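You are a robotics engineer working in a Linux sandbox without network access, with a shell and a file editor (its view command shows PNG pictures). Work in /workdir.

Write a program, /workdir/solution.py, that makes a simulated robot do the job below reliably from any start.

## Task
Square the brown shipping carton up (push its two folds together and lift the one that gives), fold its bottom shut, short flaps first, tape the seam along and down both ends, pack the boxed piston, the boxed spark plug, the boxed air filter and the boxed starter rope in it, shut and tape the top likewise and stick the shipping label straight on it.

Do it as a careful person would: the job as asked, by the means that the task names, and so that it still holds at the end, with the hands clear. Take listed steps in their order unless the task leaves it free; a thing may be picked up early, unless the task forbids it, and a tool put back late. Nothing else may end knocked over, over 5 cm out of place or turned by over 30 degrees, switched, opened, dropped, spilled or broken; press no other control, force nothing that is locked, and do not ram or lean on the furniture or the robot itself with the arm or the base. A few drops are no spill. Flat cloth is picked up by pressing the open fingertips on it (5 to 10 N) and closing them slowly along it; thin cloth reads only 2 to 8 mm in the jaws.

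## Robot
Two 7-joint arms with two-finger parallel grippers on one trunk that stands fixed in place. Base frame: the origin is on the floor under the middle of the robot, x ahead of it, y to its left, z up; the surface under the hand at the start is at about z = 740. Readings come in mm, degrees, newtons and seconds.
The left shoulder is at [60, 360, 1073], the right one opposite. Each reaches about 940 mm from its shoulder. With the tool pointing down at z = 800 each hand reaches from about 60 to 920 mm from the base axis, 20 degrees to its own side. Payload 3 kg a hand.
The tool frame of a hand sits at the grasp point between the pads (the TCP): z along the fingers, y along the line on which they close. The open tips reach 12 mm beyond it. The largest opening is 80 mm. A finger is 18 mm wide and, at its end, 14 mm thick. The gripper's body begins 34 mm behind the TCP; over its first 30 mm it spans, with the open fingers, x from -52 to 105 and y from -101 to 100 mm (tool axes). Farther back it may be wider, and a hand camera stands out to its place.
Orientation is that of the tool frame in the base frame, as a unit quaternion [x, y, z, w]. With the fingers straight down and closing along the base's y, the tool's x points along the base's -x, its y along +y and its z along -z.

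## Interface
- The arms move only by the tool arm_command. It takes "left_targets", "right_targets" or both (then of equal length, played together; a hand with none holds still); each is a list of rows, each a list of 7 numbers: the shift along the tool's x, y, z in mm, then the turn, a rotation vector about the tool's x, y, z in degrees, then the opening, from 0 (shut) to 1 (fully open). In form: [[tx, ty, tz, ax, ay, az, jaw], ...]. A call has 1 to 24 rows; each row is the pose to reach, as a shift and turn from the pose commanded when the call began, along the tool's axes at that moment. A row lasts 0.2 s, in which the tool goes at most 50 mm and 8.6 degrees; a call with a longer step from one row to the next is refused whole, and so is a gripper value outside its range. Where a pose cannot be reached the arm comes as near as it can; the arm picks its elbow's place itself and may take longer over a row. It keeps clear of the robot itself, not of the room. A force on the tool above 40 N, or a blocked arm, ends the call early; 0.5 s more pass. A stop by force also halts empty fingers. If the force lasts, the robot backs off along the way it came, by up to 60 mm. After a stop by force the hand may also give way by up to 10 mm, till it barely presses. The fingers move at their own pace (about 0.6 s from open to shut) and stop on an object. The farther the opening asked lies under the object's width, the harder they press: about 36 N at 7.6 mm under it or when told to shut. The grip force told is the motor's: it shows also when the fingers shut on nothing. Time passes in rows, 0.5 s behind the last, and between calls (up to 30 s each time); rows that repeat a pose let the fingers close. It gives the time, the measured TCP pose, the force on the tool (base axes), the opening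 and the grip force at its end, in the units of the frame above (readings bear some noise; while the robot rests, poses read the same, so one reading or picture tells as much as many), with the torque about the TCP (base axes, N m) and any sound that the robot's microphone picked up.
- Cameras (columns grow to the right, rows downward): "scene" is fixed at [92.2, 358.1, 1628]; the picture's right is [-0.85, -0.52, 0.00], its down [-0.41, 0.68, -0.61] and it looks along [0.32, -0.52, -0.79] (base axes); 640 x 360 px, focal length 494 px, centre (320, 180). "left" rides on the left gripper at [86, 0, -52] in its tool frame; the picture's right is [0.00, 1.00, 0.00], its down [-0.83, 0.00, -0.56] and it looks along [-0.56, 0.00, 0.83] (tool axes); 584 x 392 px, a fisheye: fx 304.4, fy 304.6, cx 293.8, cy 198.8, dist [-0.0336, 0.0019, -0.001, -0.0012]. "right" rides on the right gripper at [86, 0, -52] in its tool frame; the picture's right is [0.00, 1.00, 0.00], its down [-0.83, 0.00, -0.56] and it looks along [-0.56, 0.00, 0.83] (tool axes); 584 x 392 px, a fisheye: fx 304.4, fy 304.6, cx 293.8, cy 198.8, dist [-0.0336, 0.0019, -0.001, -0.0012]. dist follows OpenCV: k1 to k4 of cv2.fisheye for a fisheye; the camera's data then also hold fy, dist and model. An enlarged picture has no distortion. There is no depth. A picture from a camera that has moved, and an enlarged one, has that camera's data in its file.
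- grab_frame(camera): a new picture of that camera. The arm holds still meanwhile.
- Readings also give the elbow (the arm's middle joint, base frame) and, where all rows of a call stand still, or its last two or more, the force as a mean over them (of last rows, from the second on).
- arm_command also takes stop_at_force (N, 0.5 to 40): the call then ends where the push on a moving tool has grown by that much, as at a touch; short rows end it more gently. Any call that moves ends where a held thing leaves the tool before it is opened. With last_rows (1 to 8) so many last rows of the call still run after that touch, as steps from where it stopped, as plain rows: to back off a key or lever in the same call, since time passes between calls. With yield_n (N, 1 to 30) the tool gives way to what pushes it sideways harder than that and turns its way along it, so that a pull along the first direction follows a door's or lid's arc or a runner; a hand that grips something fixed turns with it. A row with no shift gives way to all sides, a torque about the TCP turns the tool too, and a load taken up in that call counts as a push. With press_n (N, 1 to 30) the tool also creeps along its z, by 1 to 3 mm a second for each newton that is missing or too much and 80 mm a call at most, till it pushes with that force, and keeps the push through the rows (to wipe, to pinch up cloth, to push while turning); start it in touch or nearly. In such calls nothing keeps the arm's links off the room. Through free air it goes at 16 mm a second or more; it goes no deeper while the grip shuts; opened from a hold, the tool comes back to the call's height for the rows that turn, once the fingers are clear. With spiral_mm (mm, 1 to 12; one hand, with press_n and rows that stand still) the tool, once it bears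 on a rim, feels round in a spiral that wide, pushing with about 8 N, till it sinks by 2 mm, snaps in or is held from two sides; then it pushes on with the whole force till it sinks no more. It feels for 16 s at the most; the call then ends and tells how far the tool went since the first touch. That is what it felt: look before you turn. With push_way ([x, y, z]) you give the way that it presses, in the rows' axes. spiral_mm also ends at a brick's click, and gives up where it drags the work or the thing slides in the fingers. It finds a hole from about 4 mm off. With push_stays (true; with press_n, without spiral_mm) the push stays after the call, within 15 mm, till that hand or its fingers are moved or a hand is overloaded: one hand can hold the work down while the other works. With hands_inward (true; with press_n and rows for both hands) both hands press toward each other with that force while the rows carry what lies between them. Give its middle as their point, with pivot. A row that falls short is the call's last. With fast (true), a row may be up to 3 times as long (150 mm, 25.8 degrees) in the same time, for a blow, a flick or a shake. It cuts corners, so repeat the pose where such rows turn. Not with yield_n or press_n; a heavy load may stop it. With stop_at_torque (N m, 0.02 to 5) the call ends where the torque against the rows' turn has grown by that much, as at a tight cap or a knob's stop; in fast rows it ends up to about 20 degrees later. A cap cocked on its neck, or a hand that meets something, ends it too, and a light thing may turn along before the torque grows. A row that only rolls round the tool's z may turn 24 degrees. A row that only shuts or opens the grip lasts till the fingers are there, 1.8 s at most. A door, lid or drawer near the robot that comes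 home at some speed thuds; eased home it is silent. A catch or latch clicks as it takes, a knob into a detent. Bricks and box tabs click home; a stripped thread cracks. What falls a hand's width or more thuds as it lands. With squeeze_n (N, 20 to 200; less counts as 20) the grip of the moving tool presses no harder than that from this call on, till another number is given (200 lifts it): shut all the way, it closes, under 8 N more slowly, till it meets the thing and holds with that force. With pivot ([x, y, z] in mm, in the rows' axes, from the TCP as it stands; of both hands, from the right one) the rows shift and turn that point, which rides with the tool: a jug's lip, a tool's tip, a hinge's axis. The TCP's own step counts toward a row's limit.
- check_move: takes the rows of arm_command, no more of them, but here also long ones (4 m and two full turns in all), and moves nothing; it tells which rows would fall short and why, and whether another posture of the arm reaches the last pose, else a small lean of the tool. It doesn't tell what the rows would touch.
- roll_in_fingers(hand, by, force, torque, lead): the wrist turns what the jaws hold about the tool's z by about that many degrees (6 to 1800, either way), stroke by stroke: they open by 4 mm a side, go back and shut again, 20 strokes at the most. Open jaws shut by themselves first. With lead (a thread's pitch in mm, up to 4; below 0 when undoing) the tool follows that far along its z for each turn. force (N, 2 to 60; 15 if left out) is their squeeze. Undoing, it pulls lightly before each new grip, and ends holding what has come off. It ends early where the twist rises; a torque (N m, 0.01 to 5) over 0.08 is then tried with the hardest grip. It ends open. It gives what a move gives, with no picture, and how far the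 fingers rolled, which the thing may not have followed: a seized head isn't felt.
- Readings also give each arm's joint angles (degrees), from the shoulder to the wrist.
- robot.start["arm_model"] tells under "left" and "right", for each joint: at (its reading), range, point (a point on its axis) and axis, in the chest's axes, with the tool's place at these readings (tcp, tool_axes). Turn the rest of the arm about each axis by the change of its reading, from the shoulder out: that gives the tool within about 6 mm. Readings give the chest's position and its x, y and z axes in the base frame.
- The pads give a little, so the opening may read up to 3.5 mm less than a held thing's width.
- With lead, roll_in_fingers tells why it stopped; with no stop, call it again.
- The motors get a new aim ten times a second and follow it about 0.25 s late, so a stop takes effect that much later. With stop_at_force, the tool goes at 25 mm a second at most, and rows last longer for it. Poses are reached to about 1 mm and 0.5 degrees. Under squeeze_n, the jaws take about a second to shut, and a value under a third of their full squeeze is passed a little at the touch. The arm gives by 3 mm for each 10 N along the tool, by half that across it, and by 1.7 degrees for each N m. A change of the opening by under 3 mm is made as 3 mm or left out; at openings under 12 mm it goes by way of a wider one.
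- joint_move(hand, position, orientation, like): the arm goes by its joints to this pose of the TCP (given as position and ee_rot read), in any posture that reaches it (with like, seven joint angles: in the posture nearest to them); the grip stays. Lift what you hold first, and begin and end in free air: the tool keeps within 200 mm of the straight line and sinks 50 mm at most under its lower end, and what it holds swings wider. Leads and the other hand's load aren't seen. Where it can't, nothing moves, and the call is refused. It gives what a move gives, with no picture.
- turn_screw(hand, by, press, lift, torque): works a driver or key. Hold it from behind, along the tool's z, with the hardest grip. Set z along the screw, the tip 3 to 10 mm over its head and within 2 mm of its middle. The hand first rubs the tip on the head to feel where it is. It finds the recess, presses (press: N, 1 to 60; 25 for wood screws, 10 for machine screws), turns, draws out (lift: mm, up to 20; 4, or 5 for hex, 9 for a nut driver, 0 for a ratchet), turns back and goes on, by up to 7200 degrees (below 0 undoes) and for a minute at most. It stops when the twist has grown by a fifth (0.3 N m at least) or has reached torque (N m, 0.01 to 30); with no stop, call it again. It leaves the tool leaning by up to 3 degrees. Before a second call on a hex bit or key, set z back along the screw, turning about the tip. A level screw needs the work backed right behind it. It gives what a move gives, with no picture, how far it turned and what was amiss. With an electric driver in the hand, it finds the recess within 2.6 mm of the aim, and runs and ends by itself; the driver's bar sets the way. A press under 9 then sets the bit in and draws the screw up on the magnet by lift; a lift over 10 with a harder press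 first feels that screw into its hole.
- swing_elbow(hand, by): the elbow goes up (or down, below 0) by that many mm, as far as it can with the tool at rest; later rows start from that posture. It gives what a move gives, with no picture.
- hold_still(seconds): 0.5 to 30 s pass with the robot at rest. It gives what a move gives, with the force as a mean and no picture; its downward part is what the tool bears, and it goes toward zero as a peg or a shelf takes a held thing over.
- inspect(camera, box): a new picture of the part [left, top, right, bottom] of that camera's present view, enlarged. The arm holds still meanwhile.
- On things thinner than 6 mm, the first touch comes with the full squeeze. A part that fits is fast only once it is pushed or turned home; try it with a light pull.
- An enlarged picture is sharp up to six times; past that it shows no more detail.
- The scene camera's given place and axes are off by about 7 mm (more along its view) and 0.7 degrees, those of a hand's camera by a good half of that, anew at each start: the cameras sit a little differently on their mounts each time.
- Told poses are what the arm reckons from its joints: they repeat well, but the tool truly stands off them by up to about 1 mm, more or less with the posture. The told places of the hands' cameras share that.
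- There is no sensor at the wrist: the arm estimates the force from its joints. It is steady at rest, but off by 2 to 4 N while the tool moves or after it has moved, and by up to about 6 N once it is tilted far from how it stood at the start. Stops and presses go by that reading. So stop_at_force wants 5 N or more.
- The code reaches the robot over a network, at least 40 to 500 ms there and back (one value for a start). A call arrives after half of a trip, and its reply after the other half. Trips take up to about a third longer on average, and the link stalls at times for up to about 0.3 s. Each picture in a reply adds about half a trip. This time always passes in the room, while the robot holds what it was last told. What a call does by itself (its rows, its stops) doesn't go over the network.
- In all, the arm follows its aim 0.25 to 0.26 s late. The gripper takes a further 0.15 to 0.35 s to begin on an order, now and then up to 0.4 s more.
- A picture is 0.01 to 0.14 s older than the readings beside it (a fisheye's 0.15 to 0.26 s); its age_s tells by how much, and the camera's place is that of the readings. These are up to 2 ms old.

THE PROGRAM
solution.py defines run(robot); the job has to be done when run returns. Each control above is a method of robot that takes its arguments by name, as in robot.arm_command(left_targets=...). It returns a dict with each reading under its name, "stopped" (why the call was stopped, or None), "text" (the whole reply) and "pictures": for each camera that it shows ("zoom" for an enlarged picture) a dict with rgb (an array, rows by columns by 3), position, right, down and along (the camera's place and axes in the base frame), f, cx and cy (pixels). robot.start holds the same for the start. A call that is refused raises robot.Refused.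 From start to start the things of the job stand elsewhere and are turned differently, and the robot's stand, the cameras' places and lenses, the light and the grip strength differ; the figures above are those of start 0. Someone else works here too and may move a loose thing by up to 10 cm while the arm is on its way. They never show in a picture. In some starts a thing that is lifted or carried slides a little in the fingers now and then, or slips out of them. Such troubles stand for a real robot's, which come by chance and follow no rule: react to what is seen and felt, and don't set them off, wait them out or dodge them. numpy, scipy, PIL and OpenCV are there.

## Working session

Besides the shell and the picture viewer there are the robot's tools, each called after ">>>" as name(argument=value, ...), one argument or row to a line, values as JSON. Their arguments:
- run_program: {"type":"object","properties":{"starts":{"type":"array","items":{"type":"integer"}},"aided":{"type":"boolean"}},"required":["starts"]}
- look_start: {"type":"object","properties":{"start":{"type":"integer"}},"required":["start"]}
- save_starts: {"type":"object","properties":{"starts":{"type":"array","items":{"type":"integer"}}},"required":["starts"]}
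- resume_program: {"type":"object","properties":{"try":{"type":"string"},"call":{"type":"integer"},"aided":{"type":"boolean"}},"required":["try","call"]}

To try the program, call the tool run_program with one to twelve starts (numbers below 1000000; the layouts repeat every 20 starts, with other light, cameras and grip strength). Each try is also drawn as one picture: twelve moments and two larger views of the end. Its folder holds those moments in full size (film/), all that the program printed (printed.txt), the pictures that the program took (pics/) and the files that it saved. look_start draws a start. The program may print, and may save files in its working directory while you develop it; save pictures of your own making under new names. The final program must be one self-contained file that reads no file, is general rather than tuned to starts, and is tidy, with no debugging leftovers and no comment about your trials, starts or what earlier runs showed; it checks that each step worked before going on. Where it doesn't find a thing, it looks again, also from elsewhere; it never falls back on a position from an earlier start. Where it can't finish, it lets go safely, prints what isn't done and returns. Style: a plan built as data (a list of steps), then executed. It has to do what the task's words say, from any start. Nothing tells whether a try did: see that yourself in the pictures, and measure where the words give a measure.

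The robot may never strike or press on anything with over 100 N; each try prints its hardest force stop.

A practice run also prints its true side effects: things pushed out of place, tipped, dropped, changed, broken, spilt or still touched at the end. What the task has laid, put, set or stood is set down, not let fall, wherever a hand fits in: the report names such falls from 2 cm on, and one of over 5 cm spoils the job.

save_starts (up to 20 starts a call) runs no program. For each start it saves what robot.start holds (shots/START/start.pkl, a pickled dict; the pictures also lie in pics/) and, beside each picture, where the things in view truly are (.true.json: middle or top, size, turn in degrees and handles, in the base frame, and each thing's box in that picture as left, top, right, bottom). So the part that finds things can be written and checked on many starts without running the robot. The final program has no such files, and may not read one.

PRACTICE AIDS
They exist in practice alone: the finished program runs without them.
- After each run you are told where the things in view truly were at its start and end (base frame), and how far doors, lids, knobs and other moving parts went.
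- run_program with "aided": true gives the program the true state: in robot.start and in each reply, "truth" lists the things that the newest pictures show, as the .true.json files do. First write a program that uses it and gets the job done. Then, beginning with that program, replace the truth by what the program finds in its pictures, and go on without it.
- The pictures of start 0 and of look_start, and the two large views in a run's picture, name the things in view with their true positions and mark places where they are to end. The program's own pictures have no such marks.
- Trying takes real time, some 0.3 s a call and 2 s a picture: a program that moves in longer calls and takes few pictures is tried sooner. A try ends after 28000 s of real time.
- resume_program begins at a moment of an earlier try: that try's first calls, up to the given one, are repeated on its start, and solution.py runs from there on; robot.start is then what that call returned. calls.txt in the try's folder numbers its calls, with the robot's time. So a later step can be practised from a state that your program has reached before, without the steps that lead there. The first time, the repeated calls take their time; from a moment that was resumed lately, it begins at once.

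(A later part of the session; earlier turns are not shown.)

```bash
cd /workdir; wc -l src/*.py; cp -r src tmp/src_089
```

```text
  417 src/core.py
  119 src/dbg.py
   45 src/eyes_truth.py
  172 src/find.py
   56 src/plan.py
  757 src/skills.py
  300 src/view.py
 1866 total
```

```bash
cd /workdir; cat src/skills.py | sed -n 1,400p
```

```text
# ---------------------------------------------------------------- poses of the hands

ALOFT = 1270.0                          # the tape gun swings clear of the carton at this height
CARRY = 1060.0                          # a box carried at this height clears the standing flaps
SQUARE_YAW = 266.0                      # the flat carton's heading at which both arms squeeze best
LEG = 48.0                              # how far the tape runs down an end wall
SAG = 5.0                               # how far the roller sinks when the gun is lifted by its handle
HANDLE_END = -92.0                      # from the gun's usual grip
LABEL_OFFSET = -43.0                    # from the seam to the label's middle
GUN_GRIP = tool_axes(vec(sin(26), 0, -cos(26)), X)      # so that the handle rests against the hand
GUN_RODS = [(vec(-105, 0, 0), vec(0, 0, 0), 16, 4), (vec(40, 5, 0), vec(170, -25, 0), 26, 5), (vec(48, 48, 0), vec(95, 48, 0), 28, 2)]
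PARTS = {'tape gun': [(vec(-52, 0, 0), vec(130, 22, 28)), (vec(150, -15, 0), vec(80, 60, 52)),
                      *[(HUB, vec(a, b, 52)) for a, b in ((108, 40), (80, 80), (40, 108))]],
         'label': [(-FEEDER[2] / 2 * Z, LABEL + FEEDER[2] * Z), (vec(0, 26, -FEEDER[2] / 2), FEEDER)]}
RISING = [(2, 0, 3, 22, 12, 0), (7, 0, 3, 22, 12, 0), (12, 0, 3, 18, 12, 0), (20, 8, 3, 12, 14, 0), (30, 20, 3, 10, 18, 0),
          (45, 48, 3, 8, 24, 0), (60, 85, 14, 6, 30, 0), (75, 120, 28, 4, 38, 0), (84, 135, 34, 2, 44, 3), (90, 135, 34, 0, 46, 6)]


def way_up(side, pose):
    """Out of a wall's way: up, then on up to where the arm is at ease while the hand rights itself."""
    lean = level(-pose.R[:, 2], 0)
    righted = Rotation.align_vectors([-Z], [pose.R[:, 2]])[0].as_matrix() @ pose.R
    return [pose.by(60 * Z + 25 * lean), Pose(at_ease(side, pose.p + 90 * lean, HIGH), righted, pose.jaw)]


def on_folds(fold, along, angle, slide, left_tilt, squeeze, right_tilt, press):
    """The hands on the two folds of the lying tube, opened to this angle and slid along from where its low fold was."""
    low, inset = fold + slide * along, squeeze / 2 - BOARD * sin(angle)
    left = on_wall(low + inset * along + (2 * TIP_X * sin(left_tilt) - .5) * Z, -along, Z, left_tilt, 36)
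    high = low + (LENGTH - inset + WIDTH * cos(angle)) * along + (WIDTH * sin(angle) + BOARD - press) * Z
    right = on_wall(high, along, Z, -right_tilt, 36)
    return left, right.by(8.4 * right.R[:, 2])


def squeezing(tube):
    """How the hands raise the lying tube: their poses by its angle, and the pairs to go through, the first still off the folds."""
    angle = min(90 + tube.skew, 80)
    stages = [[np.interp(angle, *np.array(RISING).T[[0, i]]) for i in range(6)]] + [stage for stage in RISING if stage[0] > angle + 1]
    pair = partial(on_folds, level(tube.c - ((LENGTH + WIDTH * cos(angle)) / 2 + stages[0][1]) * tube.along, TABLE + BOARD), tube.along)
    return pair, [pair(*stages[0][:3], -20, *stages[0][4:])] + [pair(*stage) for stage in stages]


class Clasp(namedtuple('Clasp', 'back up lead jaw')):
    """Both hands on the end walls: the fingers lie `back` and `up` from the walls' middle, and the hands are rolled by `lead`."""

    def poses(self, c, yaw, roll, tilt, squeeze=12):
        along = heading(yaw)
        middle = c + turn(along, -roll) @ (self.back * heading(yaw + 90) + self.up * Z)
        return [on_wall(middle + k * (LENGTH / 2 + BOARD - squeeze / 2) * along, k * along, turn(along, -roll - self.lead) @ Z, tilt, self.jaw)
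                for k in (-1, 1)]


STANDING_UP, TURNING_OVER, SHIFTING = Clasp(-28, 35, 10, 14), Clasp(0, -18, 0, 36), Clasp(0, 25, 0, 36)


class Flap(namedtuple('Flap', 'hinge inward R')):
    """A point of a flap's hinge, the way it folds, and how the hand is turned that works on it."""

    @classmethod
    def of(cls, carton, index):
        k, R = (1, -1, -1, 1)[index], tool_axes(-Z, -carton.across)
        if index > 1:
            return cls(carton.c + k * WIDTH / 2 * carton.across + WALL / 2 * Z, -k * carton.across, R)
        hinge = carton.c + k * LENGTH / 2 * carton.along + 23 * heading(carton.yaw + 90 + carton.skew) + (WALL / 2 - 4) * Z
        return cls(hinge, -k * carton.along, R)

    def point(self, angle, reach, off):
        return self.hinge + reach * (Z * cos(angle) + self.inward * sin(angle)) + off * (Z * sin(angle) - self.inward * cos(angle))

    def on_edge(self, angle, lift=0):
        edge = self.point(angle, FLAP, BOARD / 2) + BOARD / 2 * sin(angle) * Z
        return Pose(edge - 7 * self.inward * sin(angle) ** 8 + (TIP + lift) * Z, self.R, 0)

    def leading(self, angle, reach=48, off=0):
        return Pose(self.point(angle, reach, BOARD + off) - self.inward * (28 + TIP_Y * np.clip((95 - angle) / 10, 0, 1)) + TIP * Z, self.R, 56)

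    def pinched(self, jaw):
        return Pose(self.hinge + self.inward * (jaw / 2 - BOARD) + (TIP - 41) * Z, self.R, jaw)


def rolling(carton, along, height, lean=0):
    """The right hand's pose for the roller's axis that far along the seam and over it; lean tips the handle ahead."""
    nose, trail = -(Z * cos(lean) + carton.along * sin(lean)), Z * sin(lean) - carton.along * cos(lean)
    axes = np.column_stack([nose, trail, np.cross(nose, trail)])
    return Pose(carton.top + along * carton.along + height * Z - axes @ (ROLLER - SAG * Z), axes @ GUN_GRIP, 0)


def gun_way(gun):
    """The right hand's way down to the gun, kept off the shoulder. An upturned gun is taken by its handle's end, so that it hangs."""
    nose = heading(gun.yaw)
    grip = Pose(gun.c + HANDLE_END * nose - 11 * Z, tool_axes(-Z, nose), 46) if gun.lean else Pose(gun.c, gun.axes @ GUN_GRIP, 46)
    reach = level(grip.p - SHOULDER['right'], 0)
    out = unit(reach) * max(0, 440 - np.linalg.norm(reach))
    return [grip.by(out).at(ALOFT), grip.by(out + 130 * Z), grip.by(out / 3 + 70 * Z), grip.by(35 * Z), grip]


def laying_over(place):
    """The way on which the hanging gun is swung past the vertical and laid on its other side, its nose pointing ahead."""
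    arc = [Pose(place + (HANDLE_END + 320 * (1 - cos(angle))) * X + 290 * sin(angle) * Z, turn(Y, -min(55, 1.2 * angle)) @ tool_axes(-Z, -X), 46)
           for angle in (90, 75, 60, 45, 30, 15, 7, 0)]
    return [Pose(at_ease('right', place, ALOFT), arc[-1].R, 46), arc[0].by(60 * Z), *arc]


def gun_route(carton):
    """The poses through which the gun passes when it tapes."""
    roller, near = partial(rolling, carton), -carton.across
    return [roller(-115, 0).by(160 * near).at(ALOFT), roller(-175, 50).by(110 * near), roller(-160, -60), roller(-130, 18), roller(-100, 12),
            roller(0, 12, 10), roller(112, 12, 10), roller(112, 12, 63), roller(135, -66, 63), roller(140, -66, 34), roller(200, 60, 25)]


def pressing(point, back, jaw):
    """The edges of both fingertips on a level face, the hand leaning toward `back`."""
    R = tool_axes(-Z * cos(25) - back * sin(25), back)
    return Pose(point - R @ vec(TIP_X, 0, TIP), R, jaw)


def straddling(carton, angle, lift=0):
    """One fingertip on the edge of each long flap where they stand at this angle, so that the push has no sideways part."""
    apart = max(7, WIDTH / 2 + BOARD * cos(angle) - FLAP * sin(angle) - 4)
    point = carton.top + 75 * carton.along + carton.across + (FLAP * cos(angle) + BOARD * (sin(angle) - 1) + lift) * Z
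    return pressing(point, heading(carton.yaw - 148), 2 * apart / cos(32))


def beside_seam(carton, lift):
    return pressing(carton.top + 15 * carton.along - 64 * carton.across + lift * Z, -carton.across, 30)


def pinching(bend, forward, tilt, jaw=0, back=0):
    """The left hand on the label's end, which rises by tilt from where it bends."""
    R = tool_axes(forward * cos(tilt) - Z * sin(tilt), np.cross(forward, Z))
    tips = bend - (22 + back) * R[:, 2]
    R = turn(Z * cos(tilt) + forward * sin(tilt), 20) @ R
    return Pose(tips - TIP * R[:, 2], R, jaw)


def label_way(label):
    """The left hand's way to the end of the label that stands out from its feeder."""
    forward = heading(label.yaw + 90)
    pinch = pinching(label.c - 19 * forward, forward, 35, 56)
    return [pinch.by(200 * Z - 25 * forward), pinch.by(-25 * forward), pinch]


def laying(carton, slope, tilt, lift=0, jaw=0, back=0):
    """The left hand on the label whose far end lies on the near long flap, while the rest of it rises at this slope."""
    far_end = carton.top + LABEL_OFFSET * carton.across + LABEL[1] / 2 * carton.along
    return pinching(far_end + LABEL[1] * 2 / 3 * (Z * sin(slope) - carton.along * cos(slope)) + lift * Z, carton.along, tilt, jaw, back)


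Grip = namedtuple('Grip', 'merit pose width hang')


def grips(box, obstacles):
    """The grips across a box that clear its neighbours, rolled if need be; the box then hangs that far below the TCP."""
    for quarter, roll in product(range(4), (0, -6, 6, -12, 12, -17, 17)):
        length, width = box.size[[quarter % 2, 1 - quarter % 2]]
        toward, jaw = heading(box.yaw + 90 * quarter), width + 22
        point = box.c + np.clip(49 - length / 2, 0, length / 2 - 11) * toward
        height = max(box.size[2] - 6, 29, TIP + 5 + (jaw / 2 + TIP_Y) * abs(sin(roll)))
        pose = Pose(level(point, TABLE + height), turn(toward, roll) @ tool_axes(-Z, toward), jaw)
        room = clearance(obstacles, hand_points(pose))
        if jaw < 84 and room > 6:
            yield Grip(min(room, 20) / 4 - abs(roll) / 4, pose, width, height - width / 2 * abs(sin(roll)))


def way_down(grip):
    """The left hand's way to a grip, from where the arm is at ease."""
    top = Pose(at_ease('left', grip.p, HIGH), tool_axes(-Z, level(grip.R[:, 0], 0)), grip.jaw)
    return [top, grip.by(120 * Z), grip.by(70 * Z), grip.by(35 * Z), grip]


def shut(poses):
    return [pose.opened(0) for pose in poses]


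# ---------------------------------------------------------------- the job

class Job:
    """The steps of the job and their checks; each raises Trouble if it finds something amiss."""

    def __init__(self, robot):
        self.hands = Hands(robot)
        self.eyes = Eyes(robot, self.hands)
        self.edge = self.berth = None
        self.carton = Carton(vec(500, -180, TABLE), 280)
        self.things = {}                # what lies on the table, by name
        self.held = {}                  # for a hand that holds something: its name and the way down to where it belongs
        self.lost = {}                  # where the things belong that have slipped out of a hand
        self.stacks = {-1: 0, 1: 0}     # heights of the near and the far stack in the carton
        self.sight = (None, None)       # the finder and the hands' state of the last look at the carton

    # ------------------------------------------------------------ small moves and looks

    def lift(self, side):
        self.hands.go(side, self.hands.aim[side].at(max(HIGH, self.hands.aim[side].p[2])), speed=35, loose=side not in self.held)

    def park(self, side):
        if max(self.hands.aim[side].gap(PARKED[side])) > 5:
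            self.hands.ready(side, [PARKED[side]])

    def approach(self, pairs):
        """Brings both hands to just above the first of these pairs of poses, ready to follow them."""
        self.park('left')
        left, right = ([*way_up(side, path[0])[::-1], *path, *way_up(side, path[-1])] for side, path in zip(SIDES, zip(*pairs)))
        self.hands.ready('left', left, self.hands.ready('right', right))
        self.hands.both((left[1], right[1]), speed=35)

    def withdraw(self, *sides):
        self.hands.move(speed=30, loose=True, **{side: way_up(side, self.hands.aim[side]) for side in sides})

    def grasp(self, side, way, name, finder, width):
        """Goes down the way, sees from above the grip that the thing is still there, takes it and goes up again."""
        hands, thing, (*descent, close, grip) = self.hands, self.things[name], way
        hands.go(side, *descent, speed=35)
        hands.trim(side)
        view = self.eyes.view(side)
        sightings = (finder([view.from_nearer(by)], thing, 20) for by in (0, 5, -5, 10, -10))
        require(any(seen and np.linalg.norm(seen.c - thing.c) < 14 and abs(wrap(seen.yaw - thing.yaw)) < 8 for seen in sightings),
                f'the {name} is no longer where it was')
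        hands.go(side, close, speed=15)
        hands.go(side, grip, touch=8)
        require(hands.pose(side).p[2] < grip.p[2] + 5, f'something is in the way to the {name}')
        hands.set_jaw(side, 0, 6)
        self.held[side] = name, way
        hands.go(side, close.opened(0), speed=7)
        require(abs(hands.pose(side).jaw - width) < 6, f'the {name} is not in the hand')
        hands.go(side, *shut(descent[::-1]), speed=25)

    def put_back(self, side):
        """Sets what the hand holds down where it belongs."""
        hands, (_, way) = self.hands, self.held[side]
        pose, top = hands.aim[side], way[0].p[2]
        eased = pose._replace(p=at_ease(side, pose.p, top))
        hands.go(side, pose.toward(eased, 4)[0].at(min(pose.p[2] + 100, top)), eased, speed=25)
        hands.ready(side, shut(way))
        hands.go(side, *shut(way[1:-1]), speed=25)
        hands.go(side, way[-1].opened(0).by(-3 * Z), touch=6)
        hands.set_jaw(side, way[-1].jaw)
        self.release(side)
        hands.go(side, way[-2], speed=12, loose=True)
        hands.go(side, *way[-3:0:-1], way[0].at(HIGH), speed=35)

    def release(self, side):
        self.held.pop(side, None)
        self.hands.arms[side].load = []

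    def feel_for_loss(self, side):
        """If the fingers have shut on nothing, what they held is to be sought below them."""
        if side in self.held:
            self.hands.set_jaw(side, 0)
            pose, name = self.hands.pose(side), self.held[side][0]
            if pose.jaw < 10:
                thing = self.things[name]
                self.lost.setdefault(name, thing)
                self.things[name] = thing._replace(c=level(pose.p, thing.c[2]))
                self.release(side)

    def back_off(self, side):
        hands, pose = self.hands, self.hands.aim[side]
        if pose.p[2] < HIGH - 5:
            loose = pose if side in self.held else pose.opened(min(80, pose.jaw + 20))
            hands.go(side, *[loose] * 3, loose.by(20 * self.carton.outward(pose.p) + 10 * Z), speed=8, loose=True)
            hands.go(side, hands.aim[side].at(max(1000, pose.p[2] + 30)), speed=15, loose=True)
            if side not in self.held:
                self.withdraw(side)

    def retire(self, side):
        (self.put_back if side in self.held else self.park)(side)

    def let_go(self):
        """Backs both hands out of whatever they were at, the empty one first unless it is hindered, and puts back what they hold."""
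        for order in (1, 1, -1, 1):
            try:
                for move, side in product((self.feel_for_loss, self.back_off, self.retire), sorted(SIDES, key=self.held.__contains__)[::order]):
                    move(side)
                return
            except (Trouble, self.hands.robot.Refused) as trouble:
                print(f'A hand is hindered: {trouble}.')

    def see_carton(self, finder, z=TABLE):
        if self.sight[0] is not finder or self.sight[1] is not self.hands.reply:
            self.park('left')
            self.carton = self.eyes.find('carton', 'right', finder, self.carton._replace(c=level(self.carton.c, z)), height=1300)
            self.sight = (finder, self.hands.reply)
        return self.carton

    def see(self, name, side, finder):
        self.park(SIDES[side == 'left'])
        self.things[name] = self.eyes.find(name, side, finder, self.things[name])
        return self.things[name]

    def clutter(self, but=None):
        return [part for name, thing in self.things.items() if name != but
                for part in ([thing.part(*part) for part in PARTS[name]] if name in PARTS else [thing])]

    # ------------------------------------------------------------ surveying

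    def survey(self):
        """Finds the table's edge and everything on the table."""
        eyes = self.eyes
        right, left = eyes.scan('right'), eyes.scan('left')
        edge = self.edge = find_table_edge([right[2], left[2]])
        searches = [('carton', 'right', right[2:3], find_tube, Carton(vec(edge + 170, -180, TABLE), 280), 240),
                    ('tape gun', 'right', right[3:], find_gun, Thing(vec(edge + 180, -500, TABLE + 29), 0, np.zeros(3)), 150),
                    ('label', 'left', left[2:], find_label, Thing(vec(edge + 330, 170, TABLE + FEEDER[2]), 270, LABEL), 300)]
        searches += [(name, 'left', left[::2], partial(find_box, name), Thing(vec(edge + 230, 170, TABLE), 0, size), 300)
                     for name, (size, *_) in BOXES.items()]
        searches += [('leaflet', 'right', right[:3], find_leaflet, Thing(vec(edge + 510, -220, TABLE + 133), 270, LEAFLET, -27), 240)]
        for name, side, views, finder, guess, reach in searches:
            self.park(SIDES[side == 'left'])
            self.things[name] = finder(views, guess, reach) or eyes.find(name, side, finder, guess, reach)
        self.carton = self.things.pop('carton')
        for arm in self.hands.arms.values():
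            arm.obstacles = [self.things['leaflet']]

    def check_found(self):
        require(self.things.keys() == {*BOXES, *PARTS, 'leaflet'}, 'not all things are found')

    def choose_berth(self):
        """Where the carton is worked on: within easy reach, and with room for the hands at both its ends and at the gun and the label."""
        x, y, yaw = (np.interp(self.edge, (230, 330, 430), values) for values in ((452, 498, 532), (-200, -200, -180), (250, 241, 236)))
        easiest, clutter = Carton(vec(x, y, UPRIGHT), yaw), self.clutter()
        gun, label = self.lost.get('tape gun', self.things['tape gun']), self.things['label']
        fetching = np.vstack([hand_points(gun_way(gun)[-1]), hand_points(label_way(label)[1])])

        def merit(place):
            hands = [hand_points(pose) for pose in TURNING_OVER.poses(place.c, place.yaw, 180, 118, -36)]
            room = min(clearance(clutter, np.vstack(hands)), clearance(clutter, place.box.points()) - 20, clearance([place.box], fetching))
            return min(room, 15) - np.linalg.norm(place.c - easiest.c) / 10

        self.berth = max((easiest._replace(c=easiest.c + vec(x, y, 0)) for x in (-15, 0, 15) for y in range(-45, 76, 15)), key=merit)

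    # ------------------------------------------------------------ squaring

    def room_for_squaring(self, flat):
        """The nearest place for the flat carton where the hands fit beside both folds."""
        clutter = self.clutter()
        points = np.vstack([thing.points() for thing in clutter])
        points = points[points[:, 2] < TABLE + 140]
        paths = zip(*squeezing(Carton(np.zeros(3), 0, -88))[1])
        hands = np.vstack([hand_points(pose) for path in paths for a, b in zip(path, path[1:]) for pose in [a, *a.toward(b, 2)][:2]])
        hands = np.unique(hands[hands[:, 2] < TABLE + FEEDER[2] + 10].round(), axis=0)
        untouched = min(5, flat.distances(points).min())

        def merit(goal):
            room = clearance(clutter, level(goal.c, 0) + hands @ goal.axes.T)
            way = [Thing(flat.c + k * (goal.c - flat.c), flat.yaw + k * (goal.yaw - flat.yaw), flat.size) for k in (.25, .5, .75, 1)]
            rubbing = max(untouched - min(step.distances(points).min() for step in way), self.edge + 90 - goal.c[0], 0)
            moved = np.linalg.norm(goal.c - flat.c) + 2 * abs(goal.yaw - flat.yaw)
            cramped = max(0, abs(goal.yaw - SQUARE_YAW) - (goal.c[0] - 320) / 20) + max(0, abs(goal.c[0] - 530) - 90) / 4
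            return min(room, 14) + 2 * min(room, 7) - 2 * rubbing - .04 * moved - 2 * (moved > 0) - 2 * cramped

        return max((Thing(flat.c + vec(x, y, 0), yaw, flat.size) for x in range(-90, 76, 15) for y in range(-75, 76, 15)
                    for yaw in (flat.yaw, *(SQUARE_YAW + np.arange(-12, 13, 6)))), key=merit)

    def make_room(self):
        """Slides the flat carton under the fingertips to where it can be squared."""
        hands, tube = self.hands, self.see_carton(find_tube)
        flat = Thing(level(tube.c, TABLE + 5), tube.yaw, vec(LENGTH + WIDTH, WALL + 2 * FLAP, 10))
        goal = self.room_for_squaring(flat)
        if tube.skew > -80 or np.allclose([*goal.c, goal.yaw], [*flat.c, flat.yaw]):
            return

        def pair(k, height):
            c, along = flat.c + k * (goal.c - flat.c), heading(flat.yaw + k * (goal.yaw - flat.yaw))
            return [Pose(level(c + off * along, TABLE + height + TIP), tool_axes(-Z, np.sign(off) * along), 36) for off in (-95, 135)]

        self.approach([pair(k, 10) for k in (0, .5, 1)])
        hands.both(pair(0, 40), speed=20)
        hands.both(pair(0, 16), speed=8)
        hands.both(pair(0, 5), speed=2)
        self.carton = tube._replace(c=goal.c, yaw=goal.yaw)
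        hands.both(*[pair(k, 5) for k in np.linspace(.2, 1, 5)], speed=6, spin=2)
        hands.both(pair(1, 20), speed=5)
        self.withdraw(*SIDES)

    def square_up(self):
        """Squeezes the folds together, lifts the one that gives and bends the tube past square, so that it stays."""
        self.make_room()
        hands, tube = self.hands, self.see_carton(find_tube)
        along, (pair, (wide, *rising)) = tube.along, squeezing(tube)

        def leaning(*angles, press=0):
            return [pair(angle, 135, 0, 0, 46, press)[1] for angle in angles]

        self.approach([wide, *rising])
        hands.both([pose.by(30 * Z) for pose in wide], speed=15)
        hands.both([pose.by(12 * Z) for pose in wide], speed=6)
        hands.both(wide, speed=4)
        hands.both(rising[0], speed=3)
        hands.both(rising[1], speed=2)
        self.carton = tube._replace(c=tube.c + 45 * along)
        hands.both(*rising[2:], speed=5, spin=2)
        hands.shift('left', -20 * along + 20 * Z, speed=5)
        self.withdraw('left')
        self.park('left')
        hands.go('right', *leaning(100, 110, 120, 128, press=6), speed=6)
        hands.go('right', *leaning(138, press=6), touch=10)
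        hands.go('right', *leaning(125, 112, 100), speed=8)
        hands.shift('right', 25 * along + 35 * Z, speed=6)
        hands.shift('right', 40 * along + 30 * Z, speed=15)
```

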